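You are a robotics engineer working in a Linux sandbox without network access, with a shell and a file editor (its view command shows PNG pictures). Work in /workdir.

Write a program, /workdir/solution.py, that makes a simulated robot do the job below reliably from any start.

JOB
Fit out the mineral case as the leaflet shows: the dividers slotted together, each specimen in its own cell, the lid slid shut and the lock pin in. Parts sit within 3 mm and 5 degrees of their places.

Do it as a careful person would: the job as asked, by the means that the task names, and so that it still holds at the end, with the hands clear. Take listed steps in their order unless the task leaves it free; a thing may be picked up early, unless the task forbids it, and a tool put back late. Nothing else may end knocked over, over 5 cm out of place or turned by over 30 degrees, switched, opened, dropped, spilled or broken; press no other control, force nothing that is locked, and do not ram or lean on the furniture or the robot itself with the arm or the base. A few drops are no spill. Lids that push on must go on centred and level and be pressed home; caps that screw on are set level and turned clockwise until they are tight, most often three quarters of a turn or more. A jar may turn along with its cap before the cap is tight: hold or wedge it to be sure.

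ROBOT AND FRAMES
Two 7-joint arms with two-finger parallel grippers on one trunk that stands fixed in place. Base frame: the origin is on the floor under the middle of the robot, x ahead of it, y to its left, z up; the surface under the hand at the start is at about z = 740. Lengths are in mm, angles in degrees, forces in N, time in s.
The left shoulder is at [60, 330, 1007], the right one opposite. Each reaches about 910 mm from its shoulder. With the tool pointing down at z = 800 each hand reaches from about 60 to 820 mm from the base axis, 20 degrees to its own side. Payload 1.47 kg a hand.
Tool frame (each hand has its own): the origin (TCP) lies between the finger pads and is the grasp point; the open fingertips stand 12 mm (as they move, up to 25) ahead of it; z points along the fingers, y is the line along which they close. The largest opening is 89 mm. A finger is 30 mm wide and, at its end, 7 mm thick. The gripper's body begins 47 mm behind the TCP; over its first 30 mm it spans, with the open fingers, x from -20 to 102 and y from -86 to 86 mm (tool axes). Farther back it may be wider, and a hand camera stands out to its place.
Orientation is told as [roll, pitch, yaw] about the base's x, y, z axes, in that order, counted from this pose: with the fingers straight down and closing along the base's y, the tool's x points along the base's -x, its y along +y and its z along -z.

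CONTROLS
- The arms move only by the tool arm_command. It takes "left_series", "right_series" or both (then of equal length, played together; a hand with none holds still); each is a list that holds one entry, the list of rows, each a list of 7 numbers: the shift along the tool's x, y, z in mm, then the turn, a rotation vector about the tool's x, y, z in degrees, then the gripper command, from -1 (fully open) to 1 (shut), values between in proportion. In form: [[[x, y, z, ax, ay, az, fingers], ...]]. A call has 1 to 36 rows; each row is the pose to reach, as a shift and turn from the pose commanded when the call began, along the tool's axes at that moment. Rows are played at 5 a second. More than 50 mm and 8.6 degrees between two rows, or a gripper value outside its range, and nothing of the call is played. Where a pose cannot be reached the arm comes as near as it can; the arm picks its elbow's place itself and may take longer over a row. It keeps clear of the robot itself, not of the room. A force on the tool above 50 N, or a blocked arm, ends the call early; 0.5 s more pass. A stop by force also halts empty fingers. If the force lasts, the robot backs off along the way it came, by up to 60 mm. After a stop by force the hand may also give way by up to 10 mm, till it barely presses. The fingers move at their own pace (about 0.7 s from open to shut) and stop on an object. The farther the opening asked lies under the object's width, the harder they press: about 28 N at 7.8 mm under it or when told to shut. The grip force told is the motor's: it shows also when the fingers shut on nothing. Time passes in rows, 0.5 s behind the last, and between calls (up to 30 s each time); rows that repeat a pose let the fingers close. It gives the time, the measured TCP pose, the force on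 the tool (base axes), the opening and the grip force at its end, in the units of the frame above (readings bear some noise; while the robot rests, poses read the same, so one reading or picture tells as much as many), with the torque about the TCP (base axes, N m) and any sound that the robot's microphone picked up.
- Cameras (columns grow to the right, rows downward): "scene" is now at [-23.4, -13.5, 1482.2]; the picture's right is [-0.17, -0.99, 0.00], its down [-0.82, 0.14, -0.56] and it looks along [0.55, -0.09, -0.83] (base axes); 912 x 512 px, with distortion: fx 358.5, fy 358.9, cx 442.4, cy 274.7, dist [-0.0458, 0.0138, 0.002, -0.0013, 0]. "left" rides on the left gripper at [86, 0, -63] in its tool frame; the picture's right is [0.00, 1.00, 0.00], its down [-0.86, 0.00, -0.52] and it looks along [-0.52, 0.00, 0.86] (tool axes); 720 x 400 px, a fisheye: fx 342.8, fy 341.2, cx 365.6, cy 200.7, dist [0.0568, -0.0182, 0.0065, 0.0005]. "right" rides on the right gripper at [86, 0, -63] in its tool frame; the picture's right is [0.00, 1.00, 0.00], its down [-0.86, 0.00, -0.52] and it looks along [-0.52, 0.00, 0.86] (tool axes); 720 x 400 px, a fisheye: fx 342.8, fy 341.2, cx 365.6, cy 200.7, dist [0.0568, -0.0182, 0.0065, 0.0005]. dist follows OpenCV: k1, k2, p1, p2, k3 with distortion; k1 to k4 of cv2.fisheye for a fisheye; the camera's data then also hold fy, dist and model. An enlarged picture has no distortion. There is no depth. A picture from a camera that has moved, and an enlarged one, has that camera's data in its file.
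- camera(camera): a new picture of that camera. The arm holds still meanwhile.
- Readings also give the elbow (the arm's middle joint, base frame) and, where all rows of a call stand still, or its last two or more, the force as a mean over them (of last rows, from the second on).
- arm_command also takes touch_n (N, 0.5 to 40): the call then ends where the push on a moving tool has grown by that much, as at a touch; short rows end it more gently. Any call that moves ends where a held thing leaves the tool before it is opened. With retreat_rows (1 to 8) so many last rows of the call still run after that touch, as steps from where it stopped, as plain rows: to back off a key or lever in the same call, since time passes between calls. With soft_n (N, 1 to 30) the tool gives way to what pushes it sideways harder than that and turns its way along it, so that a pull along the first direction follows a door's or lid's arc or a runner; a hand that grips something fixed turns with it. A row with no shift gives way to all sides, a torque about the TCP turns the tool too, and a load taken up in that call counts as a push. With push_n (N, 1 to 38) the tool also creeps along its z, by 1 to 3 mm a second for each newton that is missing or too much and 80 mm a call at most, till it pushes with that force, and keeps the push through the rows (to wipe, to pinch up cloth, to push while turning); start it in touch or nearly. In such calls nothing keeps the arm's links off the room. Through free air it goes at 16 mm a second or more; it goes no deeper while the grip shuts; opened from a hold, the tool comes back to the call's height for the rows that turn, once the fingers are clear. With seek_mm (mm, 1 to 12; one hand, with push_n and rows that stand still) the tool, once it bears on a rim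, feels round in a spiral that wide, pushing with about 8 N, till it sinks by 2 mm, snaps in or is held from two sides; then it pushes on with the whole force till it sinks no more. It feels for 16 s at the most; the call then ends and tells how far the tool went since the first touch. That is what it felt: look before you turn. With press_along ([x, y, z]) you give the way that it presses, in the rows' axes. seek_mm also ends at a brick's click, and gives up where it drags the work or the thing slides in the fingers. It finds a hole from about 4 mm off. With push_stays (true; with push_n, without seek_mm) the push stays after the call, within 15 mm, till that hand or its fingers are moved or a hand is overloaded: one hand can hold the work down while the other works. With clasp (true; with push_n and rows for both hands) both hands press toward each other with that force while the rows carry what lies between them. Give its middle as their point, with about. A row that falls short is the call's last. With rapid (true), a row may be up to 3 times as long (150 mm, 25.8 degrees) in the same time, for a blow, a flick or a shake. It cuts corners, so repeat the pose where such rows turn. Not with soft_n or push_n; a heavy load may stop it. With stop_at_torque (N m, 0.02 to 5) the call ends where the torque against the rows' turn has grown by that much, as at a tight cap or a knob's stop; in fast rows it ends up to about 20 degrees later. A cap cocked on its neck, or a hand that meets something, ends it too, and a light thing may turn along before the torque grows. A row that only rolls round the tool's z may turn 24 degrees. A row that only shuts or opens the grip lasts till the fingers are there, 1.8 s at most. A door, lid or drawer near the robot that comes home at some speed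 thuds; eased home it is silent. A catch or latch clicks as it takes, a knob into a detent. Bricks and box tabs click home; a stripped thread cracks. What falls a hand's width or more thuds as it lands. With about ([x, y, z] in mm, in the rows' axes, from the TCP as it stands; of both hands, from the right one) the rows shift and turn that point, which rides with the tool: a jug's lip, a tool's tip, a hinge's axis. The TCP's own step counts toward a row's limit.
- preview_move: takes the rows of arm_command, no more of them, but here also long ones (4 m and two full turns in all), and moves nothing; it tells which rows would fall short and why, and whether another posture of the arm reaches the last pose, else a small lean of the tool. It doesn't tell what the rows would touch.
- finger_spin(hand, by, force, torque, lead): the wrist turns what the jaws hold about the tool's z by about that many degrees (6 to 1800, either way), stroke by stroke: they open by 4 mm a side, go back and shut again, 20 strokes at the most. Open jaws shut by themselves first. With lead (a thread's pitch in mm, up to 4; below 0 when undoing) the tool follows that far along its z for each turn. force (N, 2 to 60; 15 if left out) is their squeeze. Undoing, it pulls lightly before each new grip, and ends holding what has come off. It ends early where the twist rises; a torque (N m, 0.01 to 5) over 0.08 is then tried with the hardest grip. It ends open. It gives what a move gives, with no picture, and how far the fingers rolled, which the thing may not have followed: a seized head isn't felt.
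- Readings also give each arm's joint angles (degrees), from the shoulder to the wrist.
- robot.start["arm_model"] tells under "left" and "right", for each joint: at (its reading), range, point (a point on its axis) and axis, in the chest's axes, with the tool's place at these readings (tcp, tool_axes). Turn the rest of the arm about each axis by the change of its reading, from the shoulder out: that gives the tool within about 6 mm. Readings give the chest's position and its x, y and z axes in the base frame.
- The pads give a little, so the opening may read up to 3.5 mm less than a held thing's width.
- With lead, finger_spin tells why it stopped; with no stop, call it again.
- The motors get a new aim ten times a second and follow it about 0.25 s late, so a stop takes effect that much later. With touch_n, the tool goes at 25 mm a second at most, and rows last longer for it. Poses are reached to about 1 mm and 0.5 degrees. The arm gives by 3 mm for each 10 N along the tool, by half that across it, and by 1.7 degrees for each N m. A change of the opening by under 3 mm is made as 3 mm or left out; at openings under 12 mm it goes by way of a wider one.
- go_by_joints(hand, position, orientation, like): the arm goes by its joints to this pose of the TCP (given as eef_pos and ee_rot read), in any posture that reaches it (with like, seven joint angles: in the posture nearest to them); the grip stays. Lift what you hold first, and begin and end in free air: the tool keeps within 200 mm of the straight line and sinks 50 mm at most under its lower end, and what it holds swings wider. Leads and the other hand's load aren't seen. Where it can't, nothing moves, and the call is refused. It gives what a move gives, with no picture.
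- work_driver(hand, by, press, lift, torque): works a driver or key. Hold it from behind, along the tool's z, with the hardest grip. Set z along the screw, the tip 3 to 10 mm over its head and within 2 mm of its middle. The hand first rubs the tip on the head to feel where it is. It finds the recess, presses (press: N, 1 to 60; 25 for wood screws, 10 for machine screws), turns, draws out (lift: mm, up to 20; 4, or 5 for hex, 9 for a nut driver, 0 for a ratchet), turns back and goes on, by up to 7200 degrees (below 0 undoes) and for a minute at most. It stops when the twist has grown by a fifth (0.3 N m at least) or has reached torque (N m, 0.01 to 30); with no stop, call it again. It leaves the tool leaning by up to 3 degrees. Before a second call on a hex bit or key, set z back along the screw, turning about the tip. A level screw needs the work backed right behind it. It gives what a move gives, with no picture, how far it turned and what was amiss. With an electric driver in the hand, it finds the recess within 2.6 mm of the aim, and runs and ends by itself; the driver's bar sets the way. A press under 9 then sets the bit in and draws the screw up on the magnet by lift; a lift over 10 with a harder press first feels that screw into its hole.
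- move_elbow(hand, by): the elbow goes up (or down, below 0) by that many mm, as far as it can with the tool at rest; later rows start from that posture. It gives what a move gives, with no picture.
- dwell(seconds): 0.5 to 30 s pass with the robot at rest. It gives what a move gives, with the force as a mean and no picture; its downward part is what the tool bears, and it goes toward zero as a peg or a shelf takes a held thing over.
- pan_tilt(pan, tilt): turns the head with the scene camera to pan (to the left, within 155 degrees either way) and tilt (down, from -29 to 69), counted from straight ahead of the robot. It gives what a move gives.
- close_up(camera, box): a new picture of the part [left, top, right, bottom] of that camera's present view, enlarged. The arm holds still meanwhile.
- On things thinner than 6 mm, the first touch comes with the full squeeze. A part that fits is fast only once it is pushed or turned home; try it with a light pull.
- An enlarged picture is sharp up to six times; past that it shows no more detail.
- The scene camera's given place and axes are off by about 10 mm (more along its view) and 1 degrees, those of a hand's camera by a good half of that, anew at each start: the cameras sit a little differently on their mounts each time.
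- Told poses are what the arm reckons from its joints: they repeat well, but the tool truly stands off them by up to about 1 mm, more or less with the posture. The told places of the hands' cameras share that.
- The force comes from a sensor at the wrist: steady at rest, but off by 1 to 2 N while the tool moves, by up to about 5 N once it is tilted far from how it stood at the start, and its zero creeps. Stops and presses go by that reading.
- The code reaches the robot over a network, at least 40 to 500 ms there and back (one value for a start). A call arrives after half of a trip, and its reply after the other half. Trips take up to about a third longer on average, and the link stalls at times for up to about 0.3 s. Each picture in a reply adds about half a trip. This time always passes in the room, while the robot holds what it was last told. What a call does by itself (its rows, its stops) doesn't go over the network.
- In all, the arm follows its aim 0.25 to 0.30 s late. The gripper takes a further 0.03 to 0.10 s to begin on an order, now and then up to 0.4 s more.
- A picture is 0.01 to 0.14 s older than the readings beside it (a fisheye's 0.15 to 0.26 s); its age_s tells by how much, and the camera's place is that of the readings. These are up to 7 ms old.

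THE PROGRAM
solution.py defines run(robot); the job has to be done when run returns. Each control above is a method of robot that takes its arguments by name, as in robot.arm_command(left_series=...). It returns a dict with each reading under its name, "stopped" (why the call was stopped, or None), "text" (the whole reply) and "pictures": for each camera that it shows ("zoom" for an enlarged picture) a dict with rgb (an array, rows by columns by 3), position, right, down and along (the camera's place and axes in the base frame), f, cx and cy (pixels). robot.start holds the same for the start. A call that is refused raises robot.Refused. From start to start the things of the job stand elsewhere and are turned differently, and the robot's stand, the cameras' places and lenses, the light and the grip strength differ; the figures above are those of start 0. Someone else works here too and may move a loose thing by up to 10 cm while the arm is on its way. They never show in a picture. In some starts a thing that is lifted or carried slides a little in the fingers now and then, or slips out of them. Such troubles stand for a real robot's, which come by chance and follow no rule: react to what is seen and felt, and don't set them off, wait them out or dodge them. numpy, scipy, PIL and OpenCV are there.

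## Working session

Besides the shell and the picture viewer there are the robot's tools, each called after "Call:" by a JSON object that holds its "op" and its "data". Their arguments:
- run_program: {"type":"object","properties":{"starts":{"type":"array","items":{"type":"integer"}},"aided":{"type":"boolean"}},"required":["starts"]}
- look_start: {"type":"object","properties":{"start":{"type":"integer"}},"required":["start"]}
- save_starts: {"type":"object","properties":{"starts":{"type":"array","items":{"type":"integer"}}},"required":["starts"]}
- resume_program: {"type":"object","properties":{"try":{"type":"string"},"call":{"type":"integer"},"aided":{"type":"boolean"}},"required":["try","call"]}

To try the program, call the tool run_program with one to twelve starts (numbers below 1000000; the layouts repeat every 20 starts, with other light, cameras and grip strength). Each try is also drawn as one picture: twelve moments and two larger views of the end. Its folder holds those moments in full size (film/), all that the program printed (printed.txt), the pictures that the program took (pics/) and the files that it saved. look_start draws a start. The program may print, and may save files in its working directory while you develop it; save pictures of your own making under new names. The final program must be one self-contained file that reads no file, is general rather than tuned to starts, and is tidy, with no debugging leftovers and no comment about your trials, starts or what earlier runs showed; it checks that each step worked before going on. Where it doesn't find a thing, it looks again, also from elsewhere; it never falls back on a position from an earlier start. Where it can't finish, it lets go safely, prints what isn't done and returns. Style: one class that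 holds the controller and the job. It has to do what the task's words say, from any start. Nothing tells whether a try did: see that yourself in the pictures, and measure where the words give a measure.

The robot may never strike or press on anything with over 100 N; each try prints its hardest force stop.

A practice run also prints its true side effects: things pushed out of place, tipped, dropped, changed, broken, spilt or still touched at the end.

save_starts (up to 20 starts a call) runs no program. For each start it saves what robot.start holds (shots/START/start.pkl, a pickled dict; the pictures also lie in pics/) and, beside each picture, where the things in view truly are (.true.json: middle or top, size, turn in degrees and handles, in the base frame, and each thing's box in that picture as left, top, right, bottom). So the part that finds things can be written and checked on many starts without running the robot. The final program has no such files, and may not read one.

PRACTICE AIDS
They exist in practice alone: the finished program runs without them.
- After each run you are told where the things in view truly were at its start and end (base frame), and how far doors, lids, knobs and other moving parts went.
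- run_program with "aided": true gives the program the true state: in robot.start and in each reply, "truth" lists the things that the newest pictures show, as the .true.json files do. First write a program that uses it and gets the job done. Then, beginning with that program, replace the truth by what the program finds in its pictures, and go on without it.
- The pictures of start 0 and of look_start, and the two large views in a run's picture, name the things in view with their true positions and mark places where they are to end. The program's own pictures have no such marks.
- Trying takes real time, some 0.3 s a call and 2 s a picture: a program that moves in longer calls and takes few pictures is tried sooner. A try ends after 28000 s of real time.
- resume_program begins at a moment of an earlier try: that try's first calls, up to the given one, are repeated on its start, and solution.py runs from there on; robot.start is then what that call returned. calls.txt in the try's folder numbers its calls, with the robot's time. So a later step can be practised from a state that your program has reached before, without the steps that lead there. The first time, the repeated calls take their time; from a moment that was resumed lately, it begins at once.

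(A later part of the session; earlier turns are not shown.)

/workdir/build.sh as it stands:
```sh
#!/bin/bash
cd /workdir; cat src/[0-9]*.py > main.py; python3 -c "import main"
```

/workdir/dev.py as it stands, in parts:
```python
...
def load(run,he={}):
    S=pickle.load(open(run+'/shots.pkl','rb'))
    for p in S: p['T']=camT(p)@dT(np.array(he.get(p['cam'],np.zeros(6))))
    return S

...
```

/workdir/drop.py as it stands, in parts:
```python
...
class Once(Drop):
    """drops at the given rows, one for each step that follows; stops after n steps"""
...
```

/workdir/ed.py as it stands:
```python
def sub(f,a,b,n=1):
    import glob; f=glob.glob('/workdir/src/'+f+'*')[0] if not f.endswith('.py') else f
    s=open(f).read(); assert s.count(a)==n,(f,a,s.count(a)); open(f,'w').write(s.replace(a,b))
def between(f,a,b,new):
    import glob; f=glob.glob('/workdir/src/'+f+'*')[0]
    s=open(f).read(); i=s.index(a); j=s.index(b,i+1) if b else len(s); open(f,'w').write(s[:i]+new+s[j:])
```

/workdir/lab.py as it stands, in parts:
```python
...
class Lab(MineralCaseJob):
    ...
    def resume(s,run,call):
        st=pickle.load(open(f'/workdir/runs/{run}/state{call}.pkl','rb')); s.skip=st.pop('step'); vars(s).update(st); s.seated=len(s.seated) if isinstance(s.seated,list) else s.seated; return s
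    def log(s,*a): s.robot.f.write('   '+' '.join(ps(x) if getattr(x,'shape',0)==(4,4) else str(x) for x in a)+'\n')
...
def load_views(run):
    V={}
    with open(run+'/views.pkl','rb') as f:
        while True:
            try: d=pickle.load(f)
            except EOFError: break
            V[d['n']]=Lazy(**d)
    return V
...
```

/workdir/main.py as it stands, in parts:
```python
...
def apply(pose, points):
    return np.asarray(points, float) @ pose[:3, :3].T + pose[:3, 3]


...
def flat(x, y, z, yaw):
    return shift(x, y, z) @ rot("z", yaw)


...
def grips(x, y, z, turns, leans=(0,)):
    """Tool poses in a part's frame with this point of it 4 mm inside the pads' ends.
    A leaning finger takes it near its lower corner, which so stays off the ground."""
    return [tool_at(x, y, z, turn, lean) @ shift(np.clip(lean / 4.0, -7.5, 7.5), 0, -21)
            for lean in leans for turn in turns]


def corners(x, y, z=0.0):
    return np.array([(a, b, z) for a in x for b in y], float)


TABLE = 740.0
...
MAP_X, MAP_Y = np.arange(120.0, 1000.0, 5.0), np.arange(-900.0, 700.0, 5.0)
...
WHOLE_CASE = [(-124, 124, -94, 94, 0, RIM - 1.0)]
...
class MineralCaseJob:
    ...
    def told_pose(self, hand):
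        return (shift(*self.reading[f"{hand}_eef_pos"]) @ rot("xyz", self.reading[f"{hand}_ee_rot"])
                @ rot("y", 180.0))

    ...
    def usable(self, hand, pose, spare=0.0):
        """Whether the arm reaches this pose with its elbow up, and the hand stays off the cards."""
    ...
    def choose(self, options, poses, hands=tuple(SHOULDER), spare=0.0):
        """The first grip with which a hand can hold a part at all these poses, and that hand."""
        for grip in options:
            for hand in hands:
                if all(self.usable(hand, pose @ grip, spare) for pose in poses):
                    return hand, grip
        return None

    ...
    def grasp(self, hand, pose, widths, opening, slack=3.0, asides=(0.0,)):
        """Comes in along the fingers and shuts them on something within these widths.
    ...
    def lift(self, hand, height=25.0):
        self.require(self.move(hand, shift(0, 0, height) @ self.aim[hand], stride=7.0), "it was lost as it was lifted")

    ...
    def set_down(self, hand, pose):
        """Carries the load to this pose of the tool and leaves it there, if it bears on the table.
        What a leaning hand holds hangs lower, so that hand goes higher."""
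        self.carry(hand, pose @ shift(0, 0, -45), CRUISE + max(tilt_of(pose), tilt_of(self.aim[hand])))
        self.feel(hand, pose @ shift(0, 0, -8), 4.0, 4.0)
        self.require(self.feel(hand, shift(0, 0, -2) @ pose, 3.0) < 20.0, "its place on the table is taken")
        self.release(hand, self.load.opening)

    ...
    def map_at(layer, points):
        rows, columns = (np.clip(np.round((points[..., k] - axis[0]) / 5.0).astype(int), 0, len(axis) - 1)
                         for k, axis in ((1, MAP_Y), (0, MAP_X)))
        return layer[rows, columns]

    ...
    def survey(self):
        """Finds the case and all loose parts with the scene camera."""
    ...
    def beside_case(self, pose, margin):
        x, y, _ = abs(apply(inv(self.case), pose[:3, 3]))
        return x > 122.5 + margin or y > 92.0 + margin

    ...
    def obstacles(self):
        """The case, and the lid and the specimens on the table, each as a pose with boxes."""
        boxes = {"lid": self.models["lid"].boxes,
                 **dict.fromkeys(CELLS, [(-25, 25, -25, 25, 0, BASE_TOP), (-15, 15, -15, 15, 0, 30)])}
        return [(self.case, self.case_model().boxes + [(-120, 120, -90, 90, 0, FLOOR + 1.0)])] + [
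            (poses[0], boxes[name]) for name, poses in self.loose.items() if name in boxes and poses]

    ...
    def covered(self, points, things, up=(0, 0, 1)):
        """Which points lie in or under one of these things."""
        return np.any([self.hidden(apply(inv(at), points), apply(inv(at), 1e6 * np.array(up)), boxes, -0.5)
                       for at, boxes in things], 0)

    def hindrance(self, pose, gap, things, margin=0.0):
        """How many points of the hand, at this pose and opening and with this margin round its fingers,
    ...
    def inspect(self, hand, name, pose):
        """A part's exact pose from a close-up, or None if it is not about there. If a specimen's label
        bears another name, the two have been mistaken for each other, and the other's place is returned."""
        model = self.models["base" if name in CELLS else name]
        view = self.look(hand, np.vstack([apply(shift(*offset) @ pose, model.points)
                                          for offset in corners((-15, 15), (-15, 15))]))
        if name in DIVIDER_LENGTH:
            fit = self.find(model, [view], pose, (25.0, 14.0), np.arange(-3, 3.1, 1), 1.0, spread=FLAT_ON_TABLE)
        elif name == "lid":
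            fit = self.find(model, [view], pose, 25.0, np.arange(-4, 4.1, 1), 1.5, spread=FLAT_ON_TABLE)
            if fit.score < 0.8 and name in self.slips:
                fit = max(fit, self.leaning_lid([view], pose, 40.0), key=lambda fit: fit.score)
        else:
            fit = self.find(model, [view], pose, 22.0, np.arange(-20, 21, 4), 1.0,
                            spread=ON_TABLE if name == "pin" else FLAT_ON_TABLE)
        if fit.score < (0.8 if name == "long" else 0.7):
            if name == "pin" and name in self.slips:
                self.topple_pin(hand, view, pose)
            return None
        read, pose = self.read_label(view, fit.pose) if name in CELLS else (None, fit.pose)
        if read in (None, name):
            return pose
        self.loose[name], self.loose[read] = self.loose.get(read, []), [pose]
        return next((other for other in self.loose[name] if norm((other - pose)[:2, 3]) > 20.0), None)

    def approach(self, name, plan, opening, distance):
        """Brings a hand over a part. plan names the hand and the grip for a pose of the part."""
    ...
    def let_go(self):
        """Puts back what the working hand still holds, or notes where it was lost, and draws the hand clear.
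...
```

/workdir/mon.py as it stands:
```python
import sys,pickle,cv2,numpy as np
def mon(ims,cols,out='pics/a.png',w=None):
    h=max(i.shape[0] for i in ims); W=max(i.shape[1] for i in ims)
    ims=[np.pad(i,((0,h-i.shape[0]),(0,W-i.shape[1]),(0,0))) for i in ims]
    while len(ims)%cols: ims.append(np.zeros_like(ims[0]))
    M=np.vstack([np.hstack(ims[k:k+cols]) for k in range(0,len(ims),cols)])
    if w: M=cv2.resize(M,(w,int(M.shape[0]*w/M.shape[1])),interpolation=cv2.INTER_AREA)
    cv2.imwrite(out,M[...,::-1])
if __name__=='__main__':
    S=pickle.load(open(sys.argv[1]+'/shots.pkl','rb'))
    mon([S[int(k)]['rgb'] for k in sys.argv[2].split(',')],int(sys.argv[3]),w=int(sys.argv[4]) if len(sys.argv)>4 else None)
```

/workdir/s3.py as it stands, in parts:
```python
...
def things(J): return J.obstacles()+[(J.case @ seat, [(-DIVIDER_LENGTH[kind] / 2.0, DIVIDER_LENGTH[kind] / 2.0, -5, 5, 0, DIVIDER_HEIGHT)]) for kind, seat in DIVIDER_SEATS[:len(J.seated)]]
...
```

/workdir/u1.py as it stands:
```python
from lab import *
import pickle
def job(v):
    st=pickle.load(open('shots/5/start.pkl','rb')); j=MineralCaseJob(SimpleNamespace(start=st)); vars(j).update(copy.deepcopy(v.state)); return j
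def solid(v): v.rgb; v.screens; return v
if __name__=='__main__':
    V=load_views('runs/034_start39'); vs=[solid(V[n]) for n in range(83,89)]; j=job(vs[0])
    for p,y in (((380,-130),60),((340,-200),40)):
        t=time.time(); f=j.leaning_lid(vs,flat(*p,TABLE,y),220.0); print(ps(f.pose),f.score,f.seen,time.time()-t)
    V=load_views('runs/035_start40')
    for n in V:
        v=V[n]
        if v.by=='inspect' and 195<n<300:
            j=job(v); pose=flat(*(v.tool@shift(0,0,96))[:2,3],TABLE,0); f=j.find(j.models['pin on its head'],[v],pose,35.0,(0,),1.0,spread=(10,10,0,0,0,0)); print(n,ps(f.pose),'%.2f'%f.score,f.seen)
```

Call:
{"op": "run_program", "data": {"starts": [82,85]}}

```text
start 82: the program ran to its end; ended at 1295 s after 576 calls; force stops 0; side effects: none; picture: runs/059_start82/film.png
truly, at the start (base frame, mm): mineral case middle [574.0, -147.0, 765.0], turned -8.0 degrees; short divider middle [438.0, -431.0, 757.0], turned -88.0 degrees; short divider middle [468.0, -430.0, 757.0], turned -88.0 degrees; short divider middle [498.0, -429.0, 757.0], turned -88.0 degrees; long divider middle [528.0, -428.0, 757.0], turned -88.0 degrees; long divider middle [558.0, -427.0, 757.0], turned -88.0 degrees; pyrite specimen middle [599.0, 356.0, 755.0], turned 179.0 degrees; malachite specimen middle [592.0, 83.0, 755.0], turned -162.0 degrees; quartz specimen middle [638.0, 5.0, 755.0], turned -91.0 degrees; garnet specimen middle [423.0, 360.0, 753.0], turned 27.0 degrees; lapis specimen middle [611.0, 233.0, 754.0], turned -24.0 degrees; calcite specimen middle [635.0, 162.0, 753.0], turned -89.0 degrees; obsidian specimen middle [739.0, 335.0, 755.0], turned -160.0 degrees; sulphur specimen middle [691.0, 69.0, 755.0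], turned -179.0 degrees; amethyst specimen middle [494.0, 126.0, 755.0], turned 95.0 degrees; galena specimen middle [509.0, 367.0, 754.0], turned 151.0 degrees
truly, at the end (base frame, mm): mineral case middle [594.0, -144.0, 765.0], turned 98.0 degrees; short divider middle [587.0, -93.0, 757.0], turned -172.0 degrees; short divider middle [602.0, -201.0, 757.0], turned -172.0 degrees; short divider middle [594.0, -147.0, 757.0], turned -172.0 degrees; long divider middle [621.0, -143.0, 757.0], turned 98.0 degrees; long divider middle [568.0, -151.0, 757.0], turned 98.0 degrees; pyrite specimen middle [553.0, -235.0, 762.0], turned 98.0 degrees; malachite specimen middle [545.0, -182.0, 762.0], turned 98.0 degrees; quartz specimen middle [537.0, -127.0, 762.0], turned 98.0 degrees; garnet specimen middle [531.0, -74.0, 760.0], turned 98.0 degrees; lapis specimen middle [607.0, -228.0, 761.0], turned 99.0 degrees; calcite specimen middle [599.0, -173.0, 760.0], turned 98.0 degrees; obsidian specimen middle [591.0, -119.0, 762.0], turned 98.0 degrees; sulphur specimen middle [584.0, -66.0, 762.0], turned 98.0 degrees; amethyst specimen middle [659.0, -219.0, 762.0], turned 98.0 degrees; galena specimen middle [652.0, -166.0, 761.0], turned 98.0 degrees
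place_specimen('malachite',): the fingers missed it.
The case is fitted out and locked.

start 85: the program ran to its end; ended at 1008 s after 523 calls; force stops 0; side effects: none; picture: runs/059_start85/film.png
truly, at the start (base frame, mm): mineral case middle [495.0, -158.0, 765.0], turned -90.0 degrees; short divider middle [340.0, -445.0, 757.0], turned -90.0 degrees; short divider middle [370.0, -445.0, 757.0], turned -90.0 degrees; short divider middle [400.0, -445.0, 757.0], turned -90.0 degrees; long divider middle [430.0, -445.0, 757.0], turned -90.0 degrees; long divider middle [460.0, -445.0, 757.0], turned -90.0 degrees; pyrite specimen middle [460.0, 305.0, 755.0], turned -23.0 degrees; malachite specimen middle [637.0, 327.0, 755.0], turned 160.0 degrees; quartz specimen middle [585.0, 217.0, 755.0], turned -55.0 degrees; garnet specimen middle [339.0, -52.0, 753.0], turned -101.0 degrees; lapis specimen middle [504.0, 65.0, 754.0], turned -87.0 degrees; calcite specimen middle [582.0, 128.0, 753.0], turned -125.0 degrees; obsidian specimen middle [363.0, 296.0, 755.0], turned 169.0 degrees; sulphur specimen middle [343.0, 95.0, 755.0], turned -174.0 degrees; amethyst specimen middle [470.0, 224.0, 755.0], turned -56.0 degrees; galena specimen middle [632.0, -140.0, 754.0], turned 172.0 degrees
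truly, at the end (base frame, mm): mineral case middle [500.0, 23.0, 765.0], turned -113.0 degrees; short divider middle [480.0, -24.0, 757.0], turned -23.0 degrees; short divider middle [501.0, 26.0, 757.0], turned -23.0 degrees; short divider middle [522.0, 76.0, 757.0], turned -23.0 degrees; long divider middle [477.0, 36.0, 757.0], turned 67.0 degrees; long divider middle [526.0, 16.0, 757.0], turned 67.0 degrees; pyrite specimen middle [582.0, 79.0, 762.0], turned -113.0 degrees; malachite specimen middle [561.0, 30.0, 762.0], turned -113.0 degrees; quartz specimen middle [540.0, -20.0, 762.0], turned -113.0 degrees; garnet specimen middle [520.0, -70.0, 760.0], turned -112.0 degrees; lapis specimen middle [533.0, 101.0, 761.0], turned -113.0 degrees; calcite specimen middle [511.0, 50.0, 760.0], turned -113.0 degrees; obsidian specimen middle [491.0, 1.0, 762.0], turned -113.0 degrees; sulphur specimen middle [470.0, -50.0, 762.0], turned -113.0 degrees; amethyst specimen middle [483.0, 122.0, 762.0], turned -113.0 degrees; galena specimen middle [462.0, 71.0, 761.0], turned -113.0 degrees
The case is fitted out and locked.
```

```bash
cd /workdir; grep "=====" runs/059_start82/log.txt | grep -i "sulphur\|amethyst"; sed -n '395,404p' runs/057_start82/calls.txt; grep -c PLAN runs/059_start8*/log.txt; cat solution.py; awk 'length>120' main.py | wc -l
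```

```text
   ===== place_specimen ('sulphur',) after call 332 real 585
   ===== place_specimen ('amethyst',) after call 370 real 642
395 870.0 s arm_command
396 872.7 s go_by_joints
397 873.1 s close_up
398 873.7 s close_up
399 874.3 s close_up
400 874.9 s close_up
401 875.5 s close_up
402 876.1 s close_up
403 880.5 s camera
404 883.7 s camera
runs/059_start82/log.txt:0
runs/059_start85/log.txt:0
import sys; sys.path.insert(0,'/workdir')
from drop import *
def run(robot): Lab(robot).run()
0
```

```bash
cd /workdir; cat > solution.py <<'E'
import sys; sys.path.insert(0,'/workdir')
from drop import *
def run(robot):
    j=Once(robot,[],2).resume('059_start82',332); j.active=None; j.aim={h:j.told_pose(h) for h in SHOULDER}; j.grip={h:j.gap(h) for h in SHOULDER}; j.survey(); j.run()
E
```

```text
(no output)
```

Call:
{"op": "resume_program", "data": {"try": "057_start82", "call": 396}}

```text
start 82: the program ran to its end; ended at 1004 s after 61 calls; force stops 0; side effects: none; picture: runs/060_start82/film.png
truly, at the start (base frame, mm): mineral case middle [574.0, -147.0, 765.0], turned -8.0 degrees; short divider middle [438.0, -431.0, 757.0], turned -88.0 degrees; short divider middle [468.0, -430.0, 757.0], turned -88.0 degrees; short divider middle [498.0, -429.0, 757.0], turned -88.0 degrees; long divider middle [528.0, -428.0, 757.0], turned -88.0 degrees; long divider middle [558.0, -427.0, 757.0], turned -88.0 degrees; pyrite specimen middle [599.0, 356.0, 755.0], turned 179.0 degrees; malachite specimen middle [592.0, 83.0, 755.0], turned -162.0 degrees; quartz specimen middle [638.0, 5.0, 755.0], turned -91.0 degrees; garnet specimen middle [423.0, 360.0, 753.0], turned 27.0 degrees; lapis specimen middle [611.0, 233.0, 754.0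], turned -24.0 degrees; calcite specimen middle [635.0, 162.0, 753.0], turned -89.0 degrees; obsidian specimen middle [739.0, 335.0, 755.0], turned -160.0 degrees; sulphur specimen middle [691.0, 69.0, 755.0], turned -179.0 degrees; amethyst specimen middle [494.0, 126.0, 755.0], turned 95.0 degrees; galena specimen middle [509.0, 367.0, 754.0], turned 151.0 degrees
truly, at the end (base frame, mm): mineral case middle [574.0, -145.0, 765.0], turned -8.0 degrees; short divider middle [624.0, -152.0, 757.0], turned 82.0 degrees; short divider middle [517.0, -137.0, 757.0], turned 82.0 degrees; short divider middle [571.0, -145.0, 757.0], turned 82.0 degrees; long divider middle [567.0, -171.0, 757.0], turned -8.0 degrees; long divider middle [575.0, -118.0, 757.0], turned -8.0 degrees; pyrite specimen middle [499.0, -80.0, 762.0], turned -9.0 degrees; malachite specimen middle [552.0, -88.0, 762.0], turned -9.0 degrees; quartz specimen middle [606.0, -95.0, 762.0], turned -8.0 degrees; garnet specimen middle [659.0, -103.0, 760.0], turned -8.0 degrees; lapis specimen middle [491.0, -134.0, 761.0], turned -8.0 degrees; calcite specimen middle [544.0, -141.0, 760.0], turned -8.0 degrees; obsidian specimen middle [599.0, -149.0, 762.0], turned -8.0 degrees; sulphur specimen middle [652.0, -156.0, 762.0], turned -9.0 degrees; amethyst specimen middle [483.0, -187.0, 762.0], turned -8.0 degrees; galena specimen middle [509.0, 367.0, 754.0], turned 151.0 degrees
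Not done: galena, rhodonite, amazonite, the lid, the pin, taking the hands clear
```

```bash
cd /workdir; grep "PLAN\|TROUBLE" runs/060_start82/log.txt | cut -c1-170; sed -n 1,78p src/30_camera.py; sed -n '1,/def roam/p' src/50_fit.py
```

```text
   PLAN right open 35 at [ 0.  0. 16.] z[ 0.  0. -1.] y[0. 1. 0.] tip 0 tilt 0 hind [0, 0, 0, 0] in case (88.3 129.2 0.1 | yaw -170.46 tilt 0.0)
    # ---------------------------------------------------------------- cameras

    def view_of(self, camera, picture):
        axes = np.array([picture["right"], picture["down"], picture["along"]], float).T
        told = shift(*picture["position"])
        told[:3, :3] = Rotation.from_matrix(axes).as_matrix()
        rgb = np.asarray(picture["rgb"], np.float32)
        view = SimpleNamespace(
            camera=camera, told=told, rgb=rgb, tone=cv2.GaussianBlur(np.sqrt(rgb + 4.0), (0, 0), 0.9),
            focal=np.array([picture["f"], picture.get("fy", picture["f"])]),
            centre=np.array([picture["cx"], picture["cy"]]),
            model=picture.get("model"), dist=picture.get("dist"), tool=None, screens=[])
        if camera != "scene":
            view.tool = told @ inv(CAMERA_MOUNT)
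            view.screens = [(view.tool, self.finger_boxes(self.gap(camera)))]
        return view

    def look(self, camera, points=None, margin=12.0):
        """A new picture; with points, a close-up that holds them. A hand first comes to rest."""
        if camera != "scene":
            self.rest()
        if points is None:
            picture = self.robot.camera(camera=camera)["pictures"][camera]
        else:
            whole = self.view_of(camera, self.lens[camera])
            if camera != "scene":
                whole.told = self.aim[camera] @ CAMERA_MOUNT
            pixels = self.project(whole, points)
            size = np.array(whole.rgb.shape[1::-1], float) - 1.0
            low = np.clip(pixels.min(0) - margin, 0.0, size - 60.0)
            high = np.clip(pixels.max(0) + margin, low + 60.0, size)
            picture = self.robot.close_up(camera=camera, box=[*map(float, low), *map(float, high)])
            picture = picture["pictures"]["zoom"]
        view = self.view_of(camera, picture)
        if camera != "scene" and norm(self.force(camera)) < 4.0:
            self.aim[camera] = view.tool
        return view

    def eye(self, view, correction=None):
        correction = self.correction[view.camera] if correction is None else correction
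        return view.told @ nudge(correction)

    def project(self, view, points, correction=None):
        correction = self.correction[view.camera] if correction is None else correction
        x, y, z = np.moveaxis(apply(inv(self.eye(view, correction)), points), -1, 0)
        if view.model == "fisheye":
            radius = np.hypot(x, y) + 1e-9
            angle = np.arctan2(radius, z)
            scale = angle * np.polyval([*view.dist[::-1], 1.0], angle ** 2) / radius
            x, y = x * scale, y * scale
        else:
            z = np.maximum(z, 1e-3)
            x, y = x / z, y / z
            if view.model:
                k1, k2, p1, p2, k3 = view.dist
                r2 = x * x + y * y
                scale = np.polyval([k3, k2, k1, 1.0], r2)
                x, y = (x * scale + 2 * p1 * x * y + p2 * (r2 + 2 * x * x),
                        y * scale + 2 * p2 * x * y + p1 * (r2 + 2 * y * y))
        return np.stack([x, y], -1) * view.focal * (1.0 + correction[6] / 100.0) + view.centre

    def sample(self, view, points, image=None):
        """The picture's values at a 2-d array of points, and which of them it shows."""
        pixels = self.project(view, points).astype(np.float32)
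        image = view.rgb if image is None else image
        values = cv2.remap(image, pixels[..., 0], pixels[..., 1], cv2.INTER_LINEAR,
                           borderMode=cv2.BORDER_REPLICATE)
        return values, self.shows(view, points, pixels)

    def shows(self, view, points, pixels, border=3.0):
        """Which points lie in the picture and not behind its screens, each a pose with boxes."""
        size = np.array(view.rgb.shape[1::-1])
        shown = ((pixels > border) & (pixels < size - 1 - border)).all(-1)
        for pose, boxes in view.screens:
            shown[shown] = ~self.hidden(apply(inv(pose), points[shown]), apply(inv(pose), self.eye(view)[:3, 3]),
                                        boxes, -1.0)
        return shown

    # ---------------------------------------------------------------- fitting models to pictures

    def in_sight(self, model, eye):
        """Which of a model's points count for an eye at this place in the model's frame."""
        return (((eye - model.points) * model.facing).sum(1) >= 0.0) & ~self.hidden(model.points, eye, model.boxes)

    def match_edges(self, view, model, pose, reach):
        """For each model point in sight, the likeliest edge within reach (mm) across it."""
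        eye = apply(inv(pose), self.eye(view)[:3, 3])
        to_eye = rot("x", model.symmetry * round(np.degrees(np.arctan2(-eye[1], eye[2])) / model.symmetry))
        points = apply(to_eye, model.points)
        pixels = self.project(view, apply(pose, points))
        keep = self.shows(view, apply(pose, points), pixels, 6.0) & self.in_sight(model, apply(to_eye.T, eye))
        if keep.sum() < 4:
            return None
        points, pixels = points[keep], pixels[keep]
        tangent = self.project(view, apply(pose, points + 0.5 * apply(to_eye, model.along[keep]))) - pixels
        tangent /= norm(tangent, axis=1)[:, None] + 1e-9
        normal = np.c_[tangent[:, 1], -tangent[:, 0]]
        scale = view.focal[0] / norm(points - eye, axis=1)
        span = reach * scale.mean() + 1.5
        offsets = np.arange(-np.ceil(span) - 1.0, np.ceil(span) + 1.1, 0.5)
        profile = 0.0
        for along in np.linspace(-1.0, 1.0, 3) * np.clip(0.6 * scale.mean(), 1.0, 3.0):
            at = (pixels[:, None] + offsets[:, None] * normal[:, None] + along * tangent[:, None]).astype(np.float32)
            profile = profile + cv2.remap(view.tone, at[..., 0], at[..., 1], cv2.INTER_CUBIC,
                                          borderMode=cv2.BORDER_REPLICATE) / 3.0
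        if model.shade:
            profile = model.shade(profile)
        change, offsets = profile[:, 2:] - profile[:, :-2], offsets[1:-1]
        strength = change if model.shade else norm(change, axis=-1)
        peaks = (strength[:, 1:-1] >= strength[:, 2:]) & (strength[:, 1:-1] > strength[:, :-2])
        merit = peaks * strength[:, 1:-1] * np.exp(-0.5 * (offsets[1:-1] / (0.7 * span)) ** 2)
        rows, best = np.arange(len(merit)), merit.argmax(1) + 1
        before, at_peak, after = (strength[rows, best + k] for k in (-1, 0, 1))
        bend = np.minimum(before - 2 * at_peak + after, -1e-6)
        offset = offsets[best] + 0.25 * np.clip((before - after) / bend, -2, 2)
        found = peaks.any(1) & (at_peak > max(0.15, 2.0 * np.percentile(abs(strength), 25)))
        return SimpleNamespace(view=view, points=points, normal=normal, pixels=pixels + normal * offset[:, None],
                               scale=scale, found=found)

    def misses(self, match, pose, correction=None):
        """The distances in mm from the model's edges to the matched ones."""
        off = self.project(match.view, apply(pose, match.points), correction) - match.pixels
        return (off * match.normal).sum(1) / match.scale

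    @staticmethod
    def solve(residuals, values, spread, weight, tolerance):
        """Robust Gauss-Newton steps; spread says how far each value is expected to be from zero."""
        spread = np.asarray(spread, float)
        free = np.flatnonzero(spread)
        values, error = values.copy(), residuals(values)
        slopes = np.stack([(residuals(values + 0.01 * np.eye(len(values))[k]) - error) / 0.01 for k in free], 1)
        stiffness = (0.3 / spread[free]) ** 2
        for _ in range(8):
            weighted = slopes.T * weight / (1.0 + (error / tolerance) ** 2)
            step = np.linalg.solve(weighted @ slopes + np.diag(stiffness), -weighted @ error - stiffness * values[free])
            values[free] += step
            error = error + slopes @ step
        return values

    def track(self, model, pose, views, spread=ON_TABLE, reach=3.0, pivot=(0.0, 0.0, 0.0)):
        """Pulls a pose onto the pictures' edges. Its score is the share of points that then agree."""
        def moved(values):
            return pose @ shift(*pivot) @ nudge(values) @ shift(*np.negative(pivot))

        values = np.zeros(6)
        for distance in (reach, 0.7 * reach, 0.5 * reach, 1.0, 0.7):
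            matches = [match for view in views if (match := self.match_edges(view, model, moved(values), distance))]
            if not matches:
                return SimpleNamespace(pose=pose, score=0.0, seen=0)
            found = np.concatenate([match.found for match in matches])
            values = self.solve(lambda trial: np.concatenate([self.misses(match, moved(trial)) for match in matches]),
                                values, spread, found, 0.25 * distance)
        agree = np.concatenate([match.found & (abs(self.misses(match, moved(values))) < 0.3 + 0.5 / match.scale)
                                for match in matches])
        return SimpleNamespace(pose=moved(values), score=agree.mean(), seen=len(agree))

    def edge_field(self, views, points, cell, shade):
        """Edge directions on a lattice as complex numbers: of the gradient if a shade is given,
        else at twice its angle, which leaves out which side is the brighter."""
        total, count = 0.0, 0.0
        for view in views:
            blur = 0.4 * cell * view.focal[0] / norm(points.mean((0, 1)) - view.told[:3, 3])
            tone, shown = self.sample(view, points, cv2.GaussianBlur(view.tone, (0, 0), max(blur, 0.3)))
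            tone = shade(tone) if shade else tone
            field = (cv2.Sobel(tone, cv2.CV_32F, 1, 0) + 1j * cv2.Sobel(tone, cv2.CV_32F, 0, 1)) / 8.0
            if shade:
                field /= abs(field) + 0.35
            else:
                field = (field ** 2).sum(-1)
                field /= abs(field) + 0.06
            total, count = total + field * shown, count + shown
        return (total / np.maximum(count, 1)).astype(np.complex64)

    def search(self, model, views, frame, span, yaws, cell, count=1, apart=6.0):
        """The poses in the frame's xy plane, within span of its origin, where the model's level
        edges correlate best with the pictures; the best comes first."""
        level = abs(model.along[:, 2]) < 0.1
        spots = model.points[level, 0] + 1j * model.points[level, 1]
        across = 1j * (model.along[level, 0] + 1j * model.along[level, 1])
        heights = np.round(model.points[level, 2] / 2.0)
        extent = np.broadcast_to(span, 2)
        size = [fft.next_fast_len(int(2 * (half + abs(spots).max()) / cell) + 4) for half in extent]
        xs, ys = ((np.arange(n) - n // 2) * cell for n in size)
        layers = [(chosen, fft.fft2(self.edge_field(
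            views, self.lattice(frame, xs, ys, model.points[level, 2][chosen].mean()), cell, model.shade)))
            for chosen in (heights == height for height in np.unique(heights))]
        inside = (abs(xs) <= extent[0]) & (abs(ys) <= extent[1])[:, None]
        power = 1 if model.shade else 2
        candidates = []
        for yaw in yaws:
            turn, spectrum = np.exp(1j * np.radians(yaw)), 0.0
            shown = self.in_sight(model, apply(inv(frame @ rot("z", yaw)), self.eye(views[0])[:3, 3]))[level]
            for layer, field in layers:
                chosen = layer & shown
                at = spots[chosen] * turn / cell
                template = np.zeros(field.shape, np.complex64)
                np.add.at(template, (np.round(at.imag).astype(int), np.round(at.real).astype(int)),
                          (across[chosen] * turn) ** power)
                spectrum = spectrum + field * fft.fft2(template).conj()
            score = np.where(inside, fft.ifft2(spectrum).real / shown.sum(), -1.0).astype(np.float32)
            rows, columns = np.nonzero(inside & (score >= cv2.dilate(score, np.ones((5, 5), np.uint8))))
            best = np.argsort(-score[rows, columns])[:count]
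            candidates += [(score[r, c], xs[c] + 1j * ys[r], turn) for r, c in zip(rows[best], columns[best])]
        kept = []
        for score, place, turn in sorted(candidates, key=lambda candidate: -candidate[0]):
            if all(abs(place - other) + abs(turn - other_turn) * abs(spots).max() > apart
                   for _, other, other_turn in kept):
                kept.append((score, place, turn))
                if len(kept) == count:
                    break
        return [SimpleNamespace(pose=frame @ flat(place.real, place.imag, 0.0, np.angle(turn, deg=True)), match=score)
                for score, place, turn in kept]

    def find(self, model, views, frame, span, yaws, cell, tries=4, spread=ON_TABLE):
        """The best fit that tracking makes of the search's best candidates."""
        fits = [self.track(model, candidate.pose, views, spread, reach=2.5 * max(cell, 1.0))
                for candidate in self.search(model, views, frame, span, yaws, cell, tries)]
        return max(fits, key=lambda fit: fit.score - 5.0 / (fit.seen + 1))

    def roam(self, model, views, tints, centre):
```

```bash
cd /workdir; cat > /tmp/e.py <<'E'
from ed import *
sub('60','''                                          for offset in corners((-15, 15), (-15, 15))]))
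''','''                                          for offset in corners((-15, 15), (-15, 15))]))
        view.screens.append((self.case, WHOLE_CASE))
''')
E
PYTHONPATH=. python3 /tmp/e.py; ./build.sh
cat >> drop.py <<'E'
class Nudge(Lab):
    """first lays each specimen hard against something"""
    def attempt(s,step,*a):
        n=step.__name__
        if n in('slide_lid','lock_lid'): return False
        if n=='place_specimen':
            rng=np.random.default_rng(s.robot.n); name=a[0]; s.step=('nudge',a)
            try:
                hand,grip,pose=s.approach(name,lambda p:s.choose(grips(0,2,16,rng.permutation([0,90,180,270])) if 0 else grips(0,2,16,(0,180) if len(s.filled)%2 else (90,270)),[p]),46.0,65.0)
                old=s.loose[name]; s.loose[name]=[]; things=s.obstacles()+[(s.loose['lid'][0],[(-118,122,-86,86,-1,4)])]+[(p,[(-15,28,-7,7,-8,7)]) for p in s.loose['pin'][:1]]
                t=np.linspace(-1,1,25); o=np.ones(25); ring=np.c_[np.r_[t,t,o,-o],np.r_[o,-o,t,t],np.zeros(100)]
                kind=rng.choice(['case','case','case','any','card'])
                for k in range(60000):
                    if k==30000: kind='any'
                    P=flat(rng.uniform(280,850),rng.uniform(-400,400),TABLE,rng.uniform(0,360))
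                    if not s.usable(hand,P@grip,5) or not s.beside_case(P,10): continue
                    inner,outer=(apply(P,ring*r+(0,0,1)) for r in(29,36))
                    if kind=='card':
                        if s.map_at(s.to_cards,outer).min()>10: continue
                    elif not s.covered(outer,things[:1] if kind=='case' else things[1:]).any(): continue
                    if s.covered(inner,things).any() or s.hindrance(P@grip,36,things,2) or s.map_at(s.to_cards,inner).min()<5: continue
                    if inner[:,0].min()<MAP_X[np.argmin(s.occupied.all(0))] or min(norm((r-P)[:2,3]) for r,_ in s.rack)<130: continue
                    break
                else: raise RuntimeError('no nudge')
                s.log('NUDGE',kind,P,'in case',inv(s.case)@P)
                s.grasp(hand,pose@grip,(14,36),36.0); s.lift(hand); s.set_down(hand,P@grip); s.loose[name]=old
            except RuntimeError as e: print('nudge',name,e); s.let_go()
            s.survey()
        return super().attempt(step,*a)
E
cat > solution.py <<'E'
import sys; sys.path.insert(0,'/workdir')
from drop import *
def run(robot): Nudge(robot).run()
E
```

```text
(no output)
```

Call:
{"op": "run_program", "data": {"starts": [2,5,13,7], "aided": true}}

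```text
start 2: the program ran to its end; ended at 1389 s after 633 calls; force stops 0; side effects: mc short on the floor; picture: runs/061_start2/film.png
truly, at the start (base frame, mm): mineral case middle [574.0, -147.0, 765.0], turned -8.0 degrees; short divider middle [438.0, -431.0, 757.0], turned -88.0 degrees; short divider middle [468.0, -430.0, 757.0], turned -88.0 degrees; short divider middle [498.0, -429.0, 757.0], turned -88.0 degrees; long divider middle [528.0, -428.0, 757.0], turned -88.0 degrees; long divider middle [558.0, -427.0, 757.0], turned -88.0 degrees; pyrite specimen middle [599.0, 356.0, 755.0], turned 179.0 degrees; malachite specimen middle [592.0, 83.0, 755.0], turned -162.0 degrees; quartz specimen middle [638.0, 5.0, 755.0], turned -91.0 degrees; garnet specimen middle [423.0, 360.0, 753.0], turned 27.0 degrees; lapis specimen middle [611.0, 233.0, 754.0], turned -24.0 degrees; calcite specimen middle [635.0, 162.0, 753.0], turned -89.0 degrees; obsidian specimen middle [739.0, 335.0, 755.0], turned -160.0 degrees; sulphur specimen middle [691.0, 69.0, 755.0], turned -179.0 degrees; amethyst specimen middle [494.0, 126.0, 755.0], turned 95.0 degrees; galena specimen middle [509.0, 367.0, 754.0], turned 151.0 degrees
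truly, at the end (base frame, mm): mineral case middle [574.0, -147.0, 765.0], turned -8.0 degrees; short divider middle [156.0, -454.0, 2.0], turned -122.0 degrees; short divider middle [518.0, -139.0, 757.0], turned 82.0 degrees; short divider middle [571.0, -147.0, 757.0], turned 82.0 degrees; long divider middle [575.0, -120.0, 757.0], turned -8.0 degrees; long divider middle [567.0, -174.0, 757.0], turned -8.0 degrees; pyrite specimen middle [599.0, 356.0, 755.0], turned 179.0 degrees; malachite specimen middle [592.0, 83.0, 755.0], turned -162.0 degrees; quartz specimen middle [638.0, 5.0, 755.0], turned -91.0 degrees; garnet specimen middle [423.0, 360.0, 753.0], turned 27.0 degrees; lapis specimen middle [611.0, 233.0, 754.0], turned -24.0 degrees; calcite specimen middle [635.0, 162.0, 753.0], turned -89.0 degrees; obsidian specimen middle [739.0, 335.0, 755.0], turned -160.0 degrees; sulphur specimen middle [691.0, 69.0, 755.0], turned -179.0 degrees; amethyst specimen middle [494.0, 126.0, 755.0], turned 95.0 degrees; galena specimen middle [509.0, 367.0, 754.0], turned 151.0 degrees
seat_divider(4,): it was lost on the way.
seat_divider(4,): it was lost on the way.
seat_divider(4,): it is nowhere to be seen within reach.
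seat_divider(4,): it is nowhere to be seen within reach.
seat_divider(4,): the fingers missed it.
seat_divider(4,): it is nowhere to be seen within reach.
seat_divider(4,): the fingers met something on their way down.
seat_divider(4,): it is nowhere to be seen within reach.
seat_divider(4,): the fingers met something on their way down.
seat_divider(4,): it is nowhere to be seen within reach.
seat_divider(4,): the fingers met something on their way down.
seat_divider(4,): it is nowhere to be seen within reach.
Not done: divider 5, pyrite, malachite, quartz, garnet, lapis, calcite, obsidian, sulphur, amethyst, galena, rhodonite, amazonite, the lid, the pin

start 5: the program ran to its end; ended at 1613 s after 711 calls; force stops 0; side effects: none; picture: runs/061_start5/film.png
truly, at the start (base frame, mm): mineral case middle [495.0, -158.0, 765.0], turned -90.0 degrees; short divider middle [340.0, -445.0, 757.0], turned -90.0 degrees; short divider middle [370.0, -445.0, 757.0], turned -90.0 degrees; short divider middle [400.0, -445.0, 757.0], turned -90.0 degrees; long divider middle [430.0, -445.0, 757.0], turned -90.0 degrees; long divider middle [460.0, -445.0, 757.0], turned -90.0 degrees; pyrite specimen middle [460.0, 305.0, 755.0], turned -23.0 degrees; malachite specimen middle [637.0, 327.0, 755.0], turned 160.0 degrees; quartz specimen middle [585.0, 217.0, 755.0], turned -55.0 degrees; garnet specimen middle [339.0, -52.0, 753.0], turned -101.0 degrees; lapis specimen middle [504.0, 65.0, 754.0], turned -87.0 degrees; calcite specimen middle [582.0, 128.0, 753.0], turned -125.0 degrees; obsidian specimen middle [363.0, 296.0, 755.0], turned 169.0 degrees; sulphur specimen middle [343.0, 95.0, 755.0], turned -174.0 degrees; amethyst specimen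 middle [470.0, 224.0, 755.0], turned -56.0 degrees; galena specimen middle [632.0, -140.0, 754.0], turned 172.0 degrees
truly, at the end (base frame, mm): mineral case middle [495.0, -159.0, 765.0], turned -90.0 degrees; short divider middle [495.0, -208.0, 757.0], turned 0.0 degrees; short divider middle [496.0, -101.0, 757.0], turned 0.0 degrees; short divider middle [495.0, -155.0, 757.0], turned 0.0 degrees; long divider middle [468.0, -155.0, 757.0], turned 90.0 degrees; long divider middle [522.0, -155.0, 757.0], turned 90.0 degrees; pyrite specimen middle [550.0, -75.0, 762.0], turned -91.0 degrees; malachite specimen middle [550.0, -129.0, 762.0], turned -90.0 degrees; quartz specimen middle [550.0, -182.0, 762.0], turned -90.0 degrees; garnet specimen middle [549.0, -236.0, 760.0], turned -90.0 degrees; lapis specimen middle [495.0, -74.0, 761.0], turned -91.0 degrees; calcite specimen middle [495.0, -128.0, 760.0], turned -90.0 degrees; obsidian specimen middle [495.0, -182.0, 762.0], turned -90.0 degrees; sulphur specimen middle [495.0, -236.0, 762.0], turned -91.0 degrees; amethyst specimen middle [442.0, -73.0, 762.0], turned -90.0 degrees; galena specimen middle [442.0, -129.0, 761.0], turned -90.0 degrees
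nudge quartz it was lost as it was lifted
Not done: the lid, the pin

start 13: the program ran to its end; ended at 1571 s after 778 calls; force stops 0; side effects: none; picture: runs/061_start13/film.png
truly, at the start (base frame, mm): mineral case middle [599.0, -166.0, 765.0], turned 165.0 degrees; short divider middle [402.0, -444.0, 757.0], turned -89.0 degrees; short divider middle [432.0, -443.0, 757.0], turned -89.0 degrees; short divider middle [462.0, -442.0, 757.0], turned -89.0 degrees; long divider middle [492.0, -441.0, 757.0], turned -89.0 degrees; long divider middle [522.0, -441.0, 757.0], turned -89.0 degrees; pyrite specimen middle [712.0, 330.0, 755.0], turned 19.0 degrees; malachite specimen middle [415.0, 171.0, 755.0], turned 173.0 degrees; quartz specimen middle [532.0, 280.0, 755.0], turned -134.0 degrees; garnet specimen middle [818.0, -38.0, 753.0], turned -74.0 degrees; lapis specimen middle [434.0, 14.0, 754.0], turned -136.0 degrees; calcite specimen middle [571.0, 15.0, 753.0], turned -77.0 degrees; obsidian specimen middle [625.0, 364.0, 755.0], turned 99.0 degrees; sulphur specimen middle [481.0, 195.0, 755.0], turned -179.0 degrees; amethyst specimen middle [427.0, 351.0, 755.0], turned -80.0 degrees; galena specimen middle [528.0, 88.0, 754.0], turned 165.0 degrees
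truly, at the end (base frame, mm): mineral case middle [598.0, -168.0, 765.0], turned 164.0 degrees; short divider middle [550.0, -155.0, 757.0], turned 74.0 degrees; short divider middle [602.0, -170.0, 757.0], turned 74.0 degrees; short divider middle [654.0, -184.0, 757.0], turned 74.0 degrees; long divider middle [609.0, -144.0, 757.0], turned -16.0 degrees; long divider middle [594.0, -195.0, 757.0], turned -16.0 degrees; pyrite specimen middle [664.0, -244.0, 762.0], turned 164.0 degrees; malachite specimen middle [613.0, -228.0, 762.0], turned 164.0 degrees; quartz specimen middle [561.0, -214.0, 762.0], turned 164.0 degrees; garnet specimen middle [508.0, -199.0, 760.0], turned 164.0 degrees; lapis specimen middle [679.0, -191.0, 761.0], turned 164.0 degrees; calcite specimen middle [628.0, -177.0, 760.0], turned 163.0 degrees; obsidian specimen middle [577.0, -162.0, 762.0], turned 165.0 degrees; sulphur specimen middle [524.0, -147.0, 762.0], turned 163.0 degrees; amethyst specimen middle [694.0, -140.0, 762.0], turned 164.0 degrees; galena specimen middle [643.0, -125.0, 761.0], turned 163.0 degrees
nudge quartz it was lost as it was lifted
nudge garnet it is nowhere to be seen within reach
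nudge rhodonite the fingers missed it
Not done: the lid, the pin

start 7: the program ran to its end; ended at 1578 s after 705 calls; force stops 0; side effects: none; picture: runs/061_start7/film.png
truly, at the start (base frame, mm): mineral case middle [545.0, -262.0, 765.0], turned -27.0 degrees; short divider middle [394.0, -527.0, 757.0], turned -94.0 degrees; short divider middle [424.0, -530.0, 757.0], turned -94.0 degrees; short divider middle [454.0, -532.0, 757.0], turned -94.0 degrees; long divider middle [484.0, -534.0, 757.0], turned -94.0 degrees; long divider middle [514.0, -536.0, 757.0], turned -94.0 degrees; pyrite specimen middle [616.0, 162.0, 755.0], turned -6.0 degrees; malachite specimen middle [436.0, 286.0, 755.0], turned 89.0 degrees; quartz specimen middle [601.0, 85.0, 755.0], turned 129.0 degrees; garnet specimen middle [520.0, 278.0, 753.0], turned 59.0 degrees; lapis specimen middle [493.0, 22.0, 754.0], turned -28.0 degrees; calcite specimen middle [638.0, 3.0, 753.0], turned -68.0 degrees; obsidian specimen middle [375.0, 187.0, 755.0], turned 24.0 degrees; sulphur specimen middle [332.0, -205.0, 755.0], turned -8.0 degrees; amethyst specimen middle [469.0, 137.0, 755.0], turned 83.0 degrees; galena specimen middle [424.0, -56.0, 754.0], turned -103.0 degrees
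truly, at the end (base frame, mm): mineral case middle [545.0, -260.0, 765.0], turned -28.0 degrees; short divider middle [590.0, -283.0, 757.0], turned 63.0 degrees; short divider middle [494.0, -233.0, 757.0], turned 62.0 degrees; short divider middle [542.0, -258.0, 757.0], turned 63.0 degrees; long divider middle [555.0, -234.0, 757.0], turned -28.0 degrees; long divider middle [530.0, -283.0, 757.0], turned -28.0 degrees; pyrite specimen middle [495.0, -174.0, 762.0], turned -28.0 degrees; malachite specimen middle [544.0, -198.0, 762.0], turned -28.0 degrees; quartz specimen middle [591.0, -223.0, 762.0], turned -27.0 degrees; garnet specimen middle [640.0, -248.0, 760.0], turned -28.0 degrees; lapis specimen middle [471.0, -222.0, 761.0], turned -28.0 degrees; calcite specimen middle [519.0, -246.0, 760.0], turned -27.0 degrees; obsidian specimen middle [567.0, -271.0, 762.0], turned -28.0 degrees; sulphur specimen middle [614.0, -296.0, 762.0], turned -28.0 degrees; amethyst specimen middle [445.0, -269.0, 762.0], turned -26.0 degrees; galena specimen middle [493.0, -294.0, 761.0], turned -28.0 degrees
nudge pyrite the fingers missed it
nudge malachite it was lost on the way
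place_specimen('malachite',): it was lost on the way.
Not done: the lid, the pin
```

```bash
cd /workdir; for s in 5 13 7; do echo $s nudges $(grep -c NUDGE runs/061_start$s/log.txt) plans $(grep -c PLAN runs/061_start$s/log.txt); done; ./lq 061_start2 "seat_divider (4" 42 | cut -c1-200
```

```text
5 nudges 12 plans 2
13 nudges 11 plans 1
7 nudges 12 plans 1awk: cmd. line:1: (FILENAME=- FNR=1) fatal: invalid regexp: unbalanced (: /seat_divider (4/
```

```bash
cd /workdir; for s in 2 5 13 7; do grep "=====" runs/061_start$s/log.txt | tail -1; done; ls -la --time-style=full-iso runs/061_start*/log.txt runs/061_start2/state0.pkl | cut -c30-; ./lq 061_start2 "seat_divider .4" 42 | cut -c1-200
```

```text
   ===== park () after call 630 real 1948
   ===== park () after call 708 real 1372
   ===== park () after call 775 real 1379
   ===== park () after call 702 real 1415
653 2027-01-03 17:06:31.923104047 +0000 runs/061_start13/log.txt
426 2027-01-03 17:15:59.019078579 +0000 runs/061_start2/log.txt
246 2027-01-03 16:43:27.981268312 +0000 runs/061_start2/state0.pkl
606 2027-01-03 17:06:27.507104245 +0000 runs/061_start5/log.txt
601 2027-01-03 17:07:08.871102387 +0000 runs/061_start7/log.txt
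   ===== seat_divider (4,) after call 114 real 223
#115 right=23 -> [439.1, -438.9, 888.1] [0.1, 0.0, 91.4] F[0.0, 0.0, 0.2]  gap 18.0  
#117 close_up right
   find inspect (436.7 -430.8 748.1 | yaw 91.94 tilt 0.0) moved [0.7 1.3 1.1 0.  0.  0.4] score 1.00/124
#118 right=28 touch_n=5.0 -> [436.1, -437.4, 779.2] [0.1, 0.0, 91.9] F[0.2, 0.1, 0.0]  gap 18.0  
#119 right=3 -> [435.8, -437.4, 778.8] [0.1, 0.0, 91.9] F[-0.3, 0.0, 0.1]  gap 4.0  
#120 right=4 -> [435.8, -437.3, 804.2] [0.1, 0.0, 91.9] F[-0.1, 0.1, 0.0]  gap 0.0  
#121 right=25 -> [436.1, -437.5, 807.5] [0.1, 0.0, 91.9] F[-0.1, 0.1, 0.1]  gap 0.0 STOP r1 the held thing left the tool; the commanded pose is now the measured one 
   TROUBLE it was lost on the way
#122 right=3 -> [436.0, -437.5, 807.5] [0.1, 0.0, 91.9] F[-0.1, 0.2, 0.2]  gap 8.0  
#123 right=5 -> [436.0, -437.4, 867.6] [0.0, 0.0, 91.9] F[0.0, 0.0, 0.1]  gap 8.0  
#124 right=12 -> [400.0, -330.2, 1000.1] [0.3, 0.1, -180.0] F[-0.2, 0.0, 0.0]  gap 8.0  
#135 right=19 -> [391.5, -462.7, 929.4] [0.1, 0.0, 28.8] F[-0.1, 0.1, 0.1]  gap 88.4  
#137 close_up right
#138 right=12 -> [460.5, -480.1, 930.4] [-0.1, -0.3, 119.0] F[0.0, 0.2, 0.1]  gap 88.4  
#140 close_up right
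#141 right=12 -> [478.5, -412.8, 930.3] [0.3, -0.2, -150.6] F[0.0, -0.1, 0.1]  gap 88.4  
#143 close_up right
#144 right=12 -> [412.8, -395.3, 930.6] [0.2, 0.0, -60.9] F[0.0, 0.2, 0.3]  gap 88.4  
#146 close_up right
   ROAM [ 436. -438.  740.] 0.85/584 [ 435. -431.  757.] [90. -0. 92.];
#147 right=26 -> [436.6, -437.6, 888.0] [0.1, -0.3, 91.7] F[-0.2, 0.0, 0.1]  gap 18.4  
#149 close_up right
   find inspect (435.4 -431.3 747.9 | yaw 92.16 tilt 0.0) moved [ 0.2 -0.4  0.9  0.   0.   0.7] score 1.00/124
#150 right=28 touch_n=5.0 -> [435.4, -437.4, 779.4] [0.2, 0.2, 92.2] F[-0.1, 0.0, 0.2]  gap 18.4  
#151 right=3 -> [435.2, -437.4, 779.4] [-0.3, 0.3, 92.2] F[-0.2, 0.0, 0.1]  gap 4.0  
#152 right=4 -> [434.5, -437.5, 805.0] [-0.3, 0.3, 92.2] F[0.0, -0.1, -0.1]  gap 4.0  
#153 right=25 -> [453.5, -408.4, 845.9] [-0.1, 0.5, 109.5] F[0.3, 0.0, 0.1]  gap 0.0 STOP r5 the held thing left the tool; the commanded pose is now the measured one 
   TROUBLE it was lost on the way
#154 right=3 -> [453.4, -408.4, 845.5] [-0.1, 0.4, 109.6] F[-0.1, -0.1, 0.1]  gap 8.0  EX ['heard: thud']
#155 right=5 -> [453.6, -408.6, 906.3] [-0.1, 0.4, 109.6] F[-0.2, -0.1, 0.1]  gap 8.0  
#156 right=9 -> [399.7, -330.4, 999.8] [0.3, 0.1, -179.9] F[-0.5, 0.0, -0.2]  gap 8.0  
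#167 right=19 -> [402.7, -448.4, 929.8] [0.4, 0.0, 31.7] F[-0.1, 0.1, 0.0]  gap 88.8  
#169 close_up right
#170 right=12 -> [470.4, -465.5, 930.8] [0.1, 0.3, 121.3] F[-0.1, -0.1, -0.2]  gap 88.8  
#172 close_up right
#173 right=12 -> [486.9, -397.3, 930.8] [0.0, 0.2, -148.6] F[-0.4, -0.1, 0.0]  gap 88.8  
#175 close_up right
#176 right=12 -> [418.4, -382.1, 929.7] [0.1, 0.0, -58.3] F[0.0, 0.1, 0.0]  gap 88.8  
#178 close_up right
   ROAM [ 445. -423.  740.] 
#179 right=16 -> [401.6, -329.4, 1000.6] [0.0, -0.1, 180.0] F[0.0, -0.1, -0.1]  gap 88.8  
```

```bash
cd /workdir; python3 - <<'E'
from u1 import *
from mon import mon
V=load_views('runs/061_start2')
mon([cv2.resize(V[n].rgb.astype(np.uint8),(480,400),interpolation=cv2.INTER_AREA) for n in (140,172)],2)
import glob
for r in sorted(glob.glob('runs/059*')+glob.glob('runs/061*')+glob.glob('runs/056*')):
    fs=sorted(glob.glob(r+'/state*.pkl'),key=lambda f:int(f.split('state')[-1][:-4])); st=pickle.load(open(fs[6],'rb'))
    print(r[5:],'front',MAP_X[np.argmin(st['occupied'].all(0))],[int(p[0,3]) for p,_ in st['rack']],'case',st['case'][:2,3].round(),'lid',st['loose']['lid'][0][:2,3].round())
E
```

```text
056_start101 front 415.0 [520, 550, 460, 489, 428] case [ 599. -159.] lid [ 695. -545.]
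056_start103 front 265.0 [405, 375, 315, 345, 285] case [ 434. -239.] lid [ 565. -532.]
056_start104 front 260.0 [375, 404, 315, 344, 285] case [ 402. -202.] lid [ 540. -508.]
056_start107 front 310.0 [513, 483, 422, 451, 390] case [ 544. -263.] lid [ 640. -615.]
056_start111 front 265.0 [410, 378, 317, 347, 281] case [ 449. -151.] lid [ 545. -462.]
059_start82 front 415.0 [557, 527, 461, 486, 422] case [ 574. -148.] lid [ 718. -485.]
059_start85 front 310.0 [460, 429, 399, 368, 338] case [ 496. -158.] lid [ 592. -482.]
061_start13 front 365.0 [521, 490, 458, 421, 386] case [ 599. -166.] lid [ 640. -455.]
061_start2 front 415.0 [528, 558, 467, 497, 436, 435] case [ 574. -146.] lid [ 718. -485.]
061_start5 front 310.0 [459, 428, 368, 396, 335] case [ 495. -159.] lid [ 592. -482.]
061_start7 front 310.0 [484, 513, 423, 453, 393] case [ 544. -262.] lid [ 640. -618.]
```

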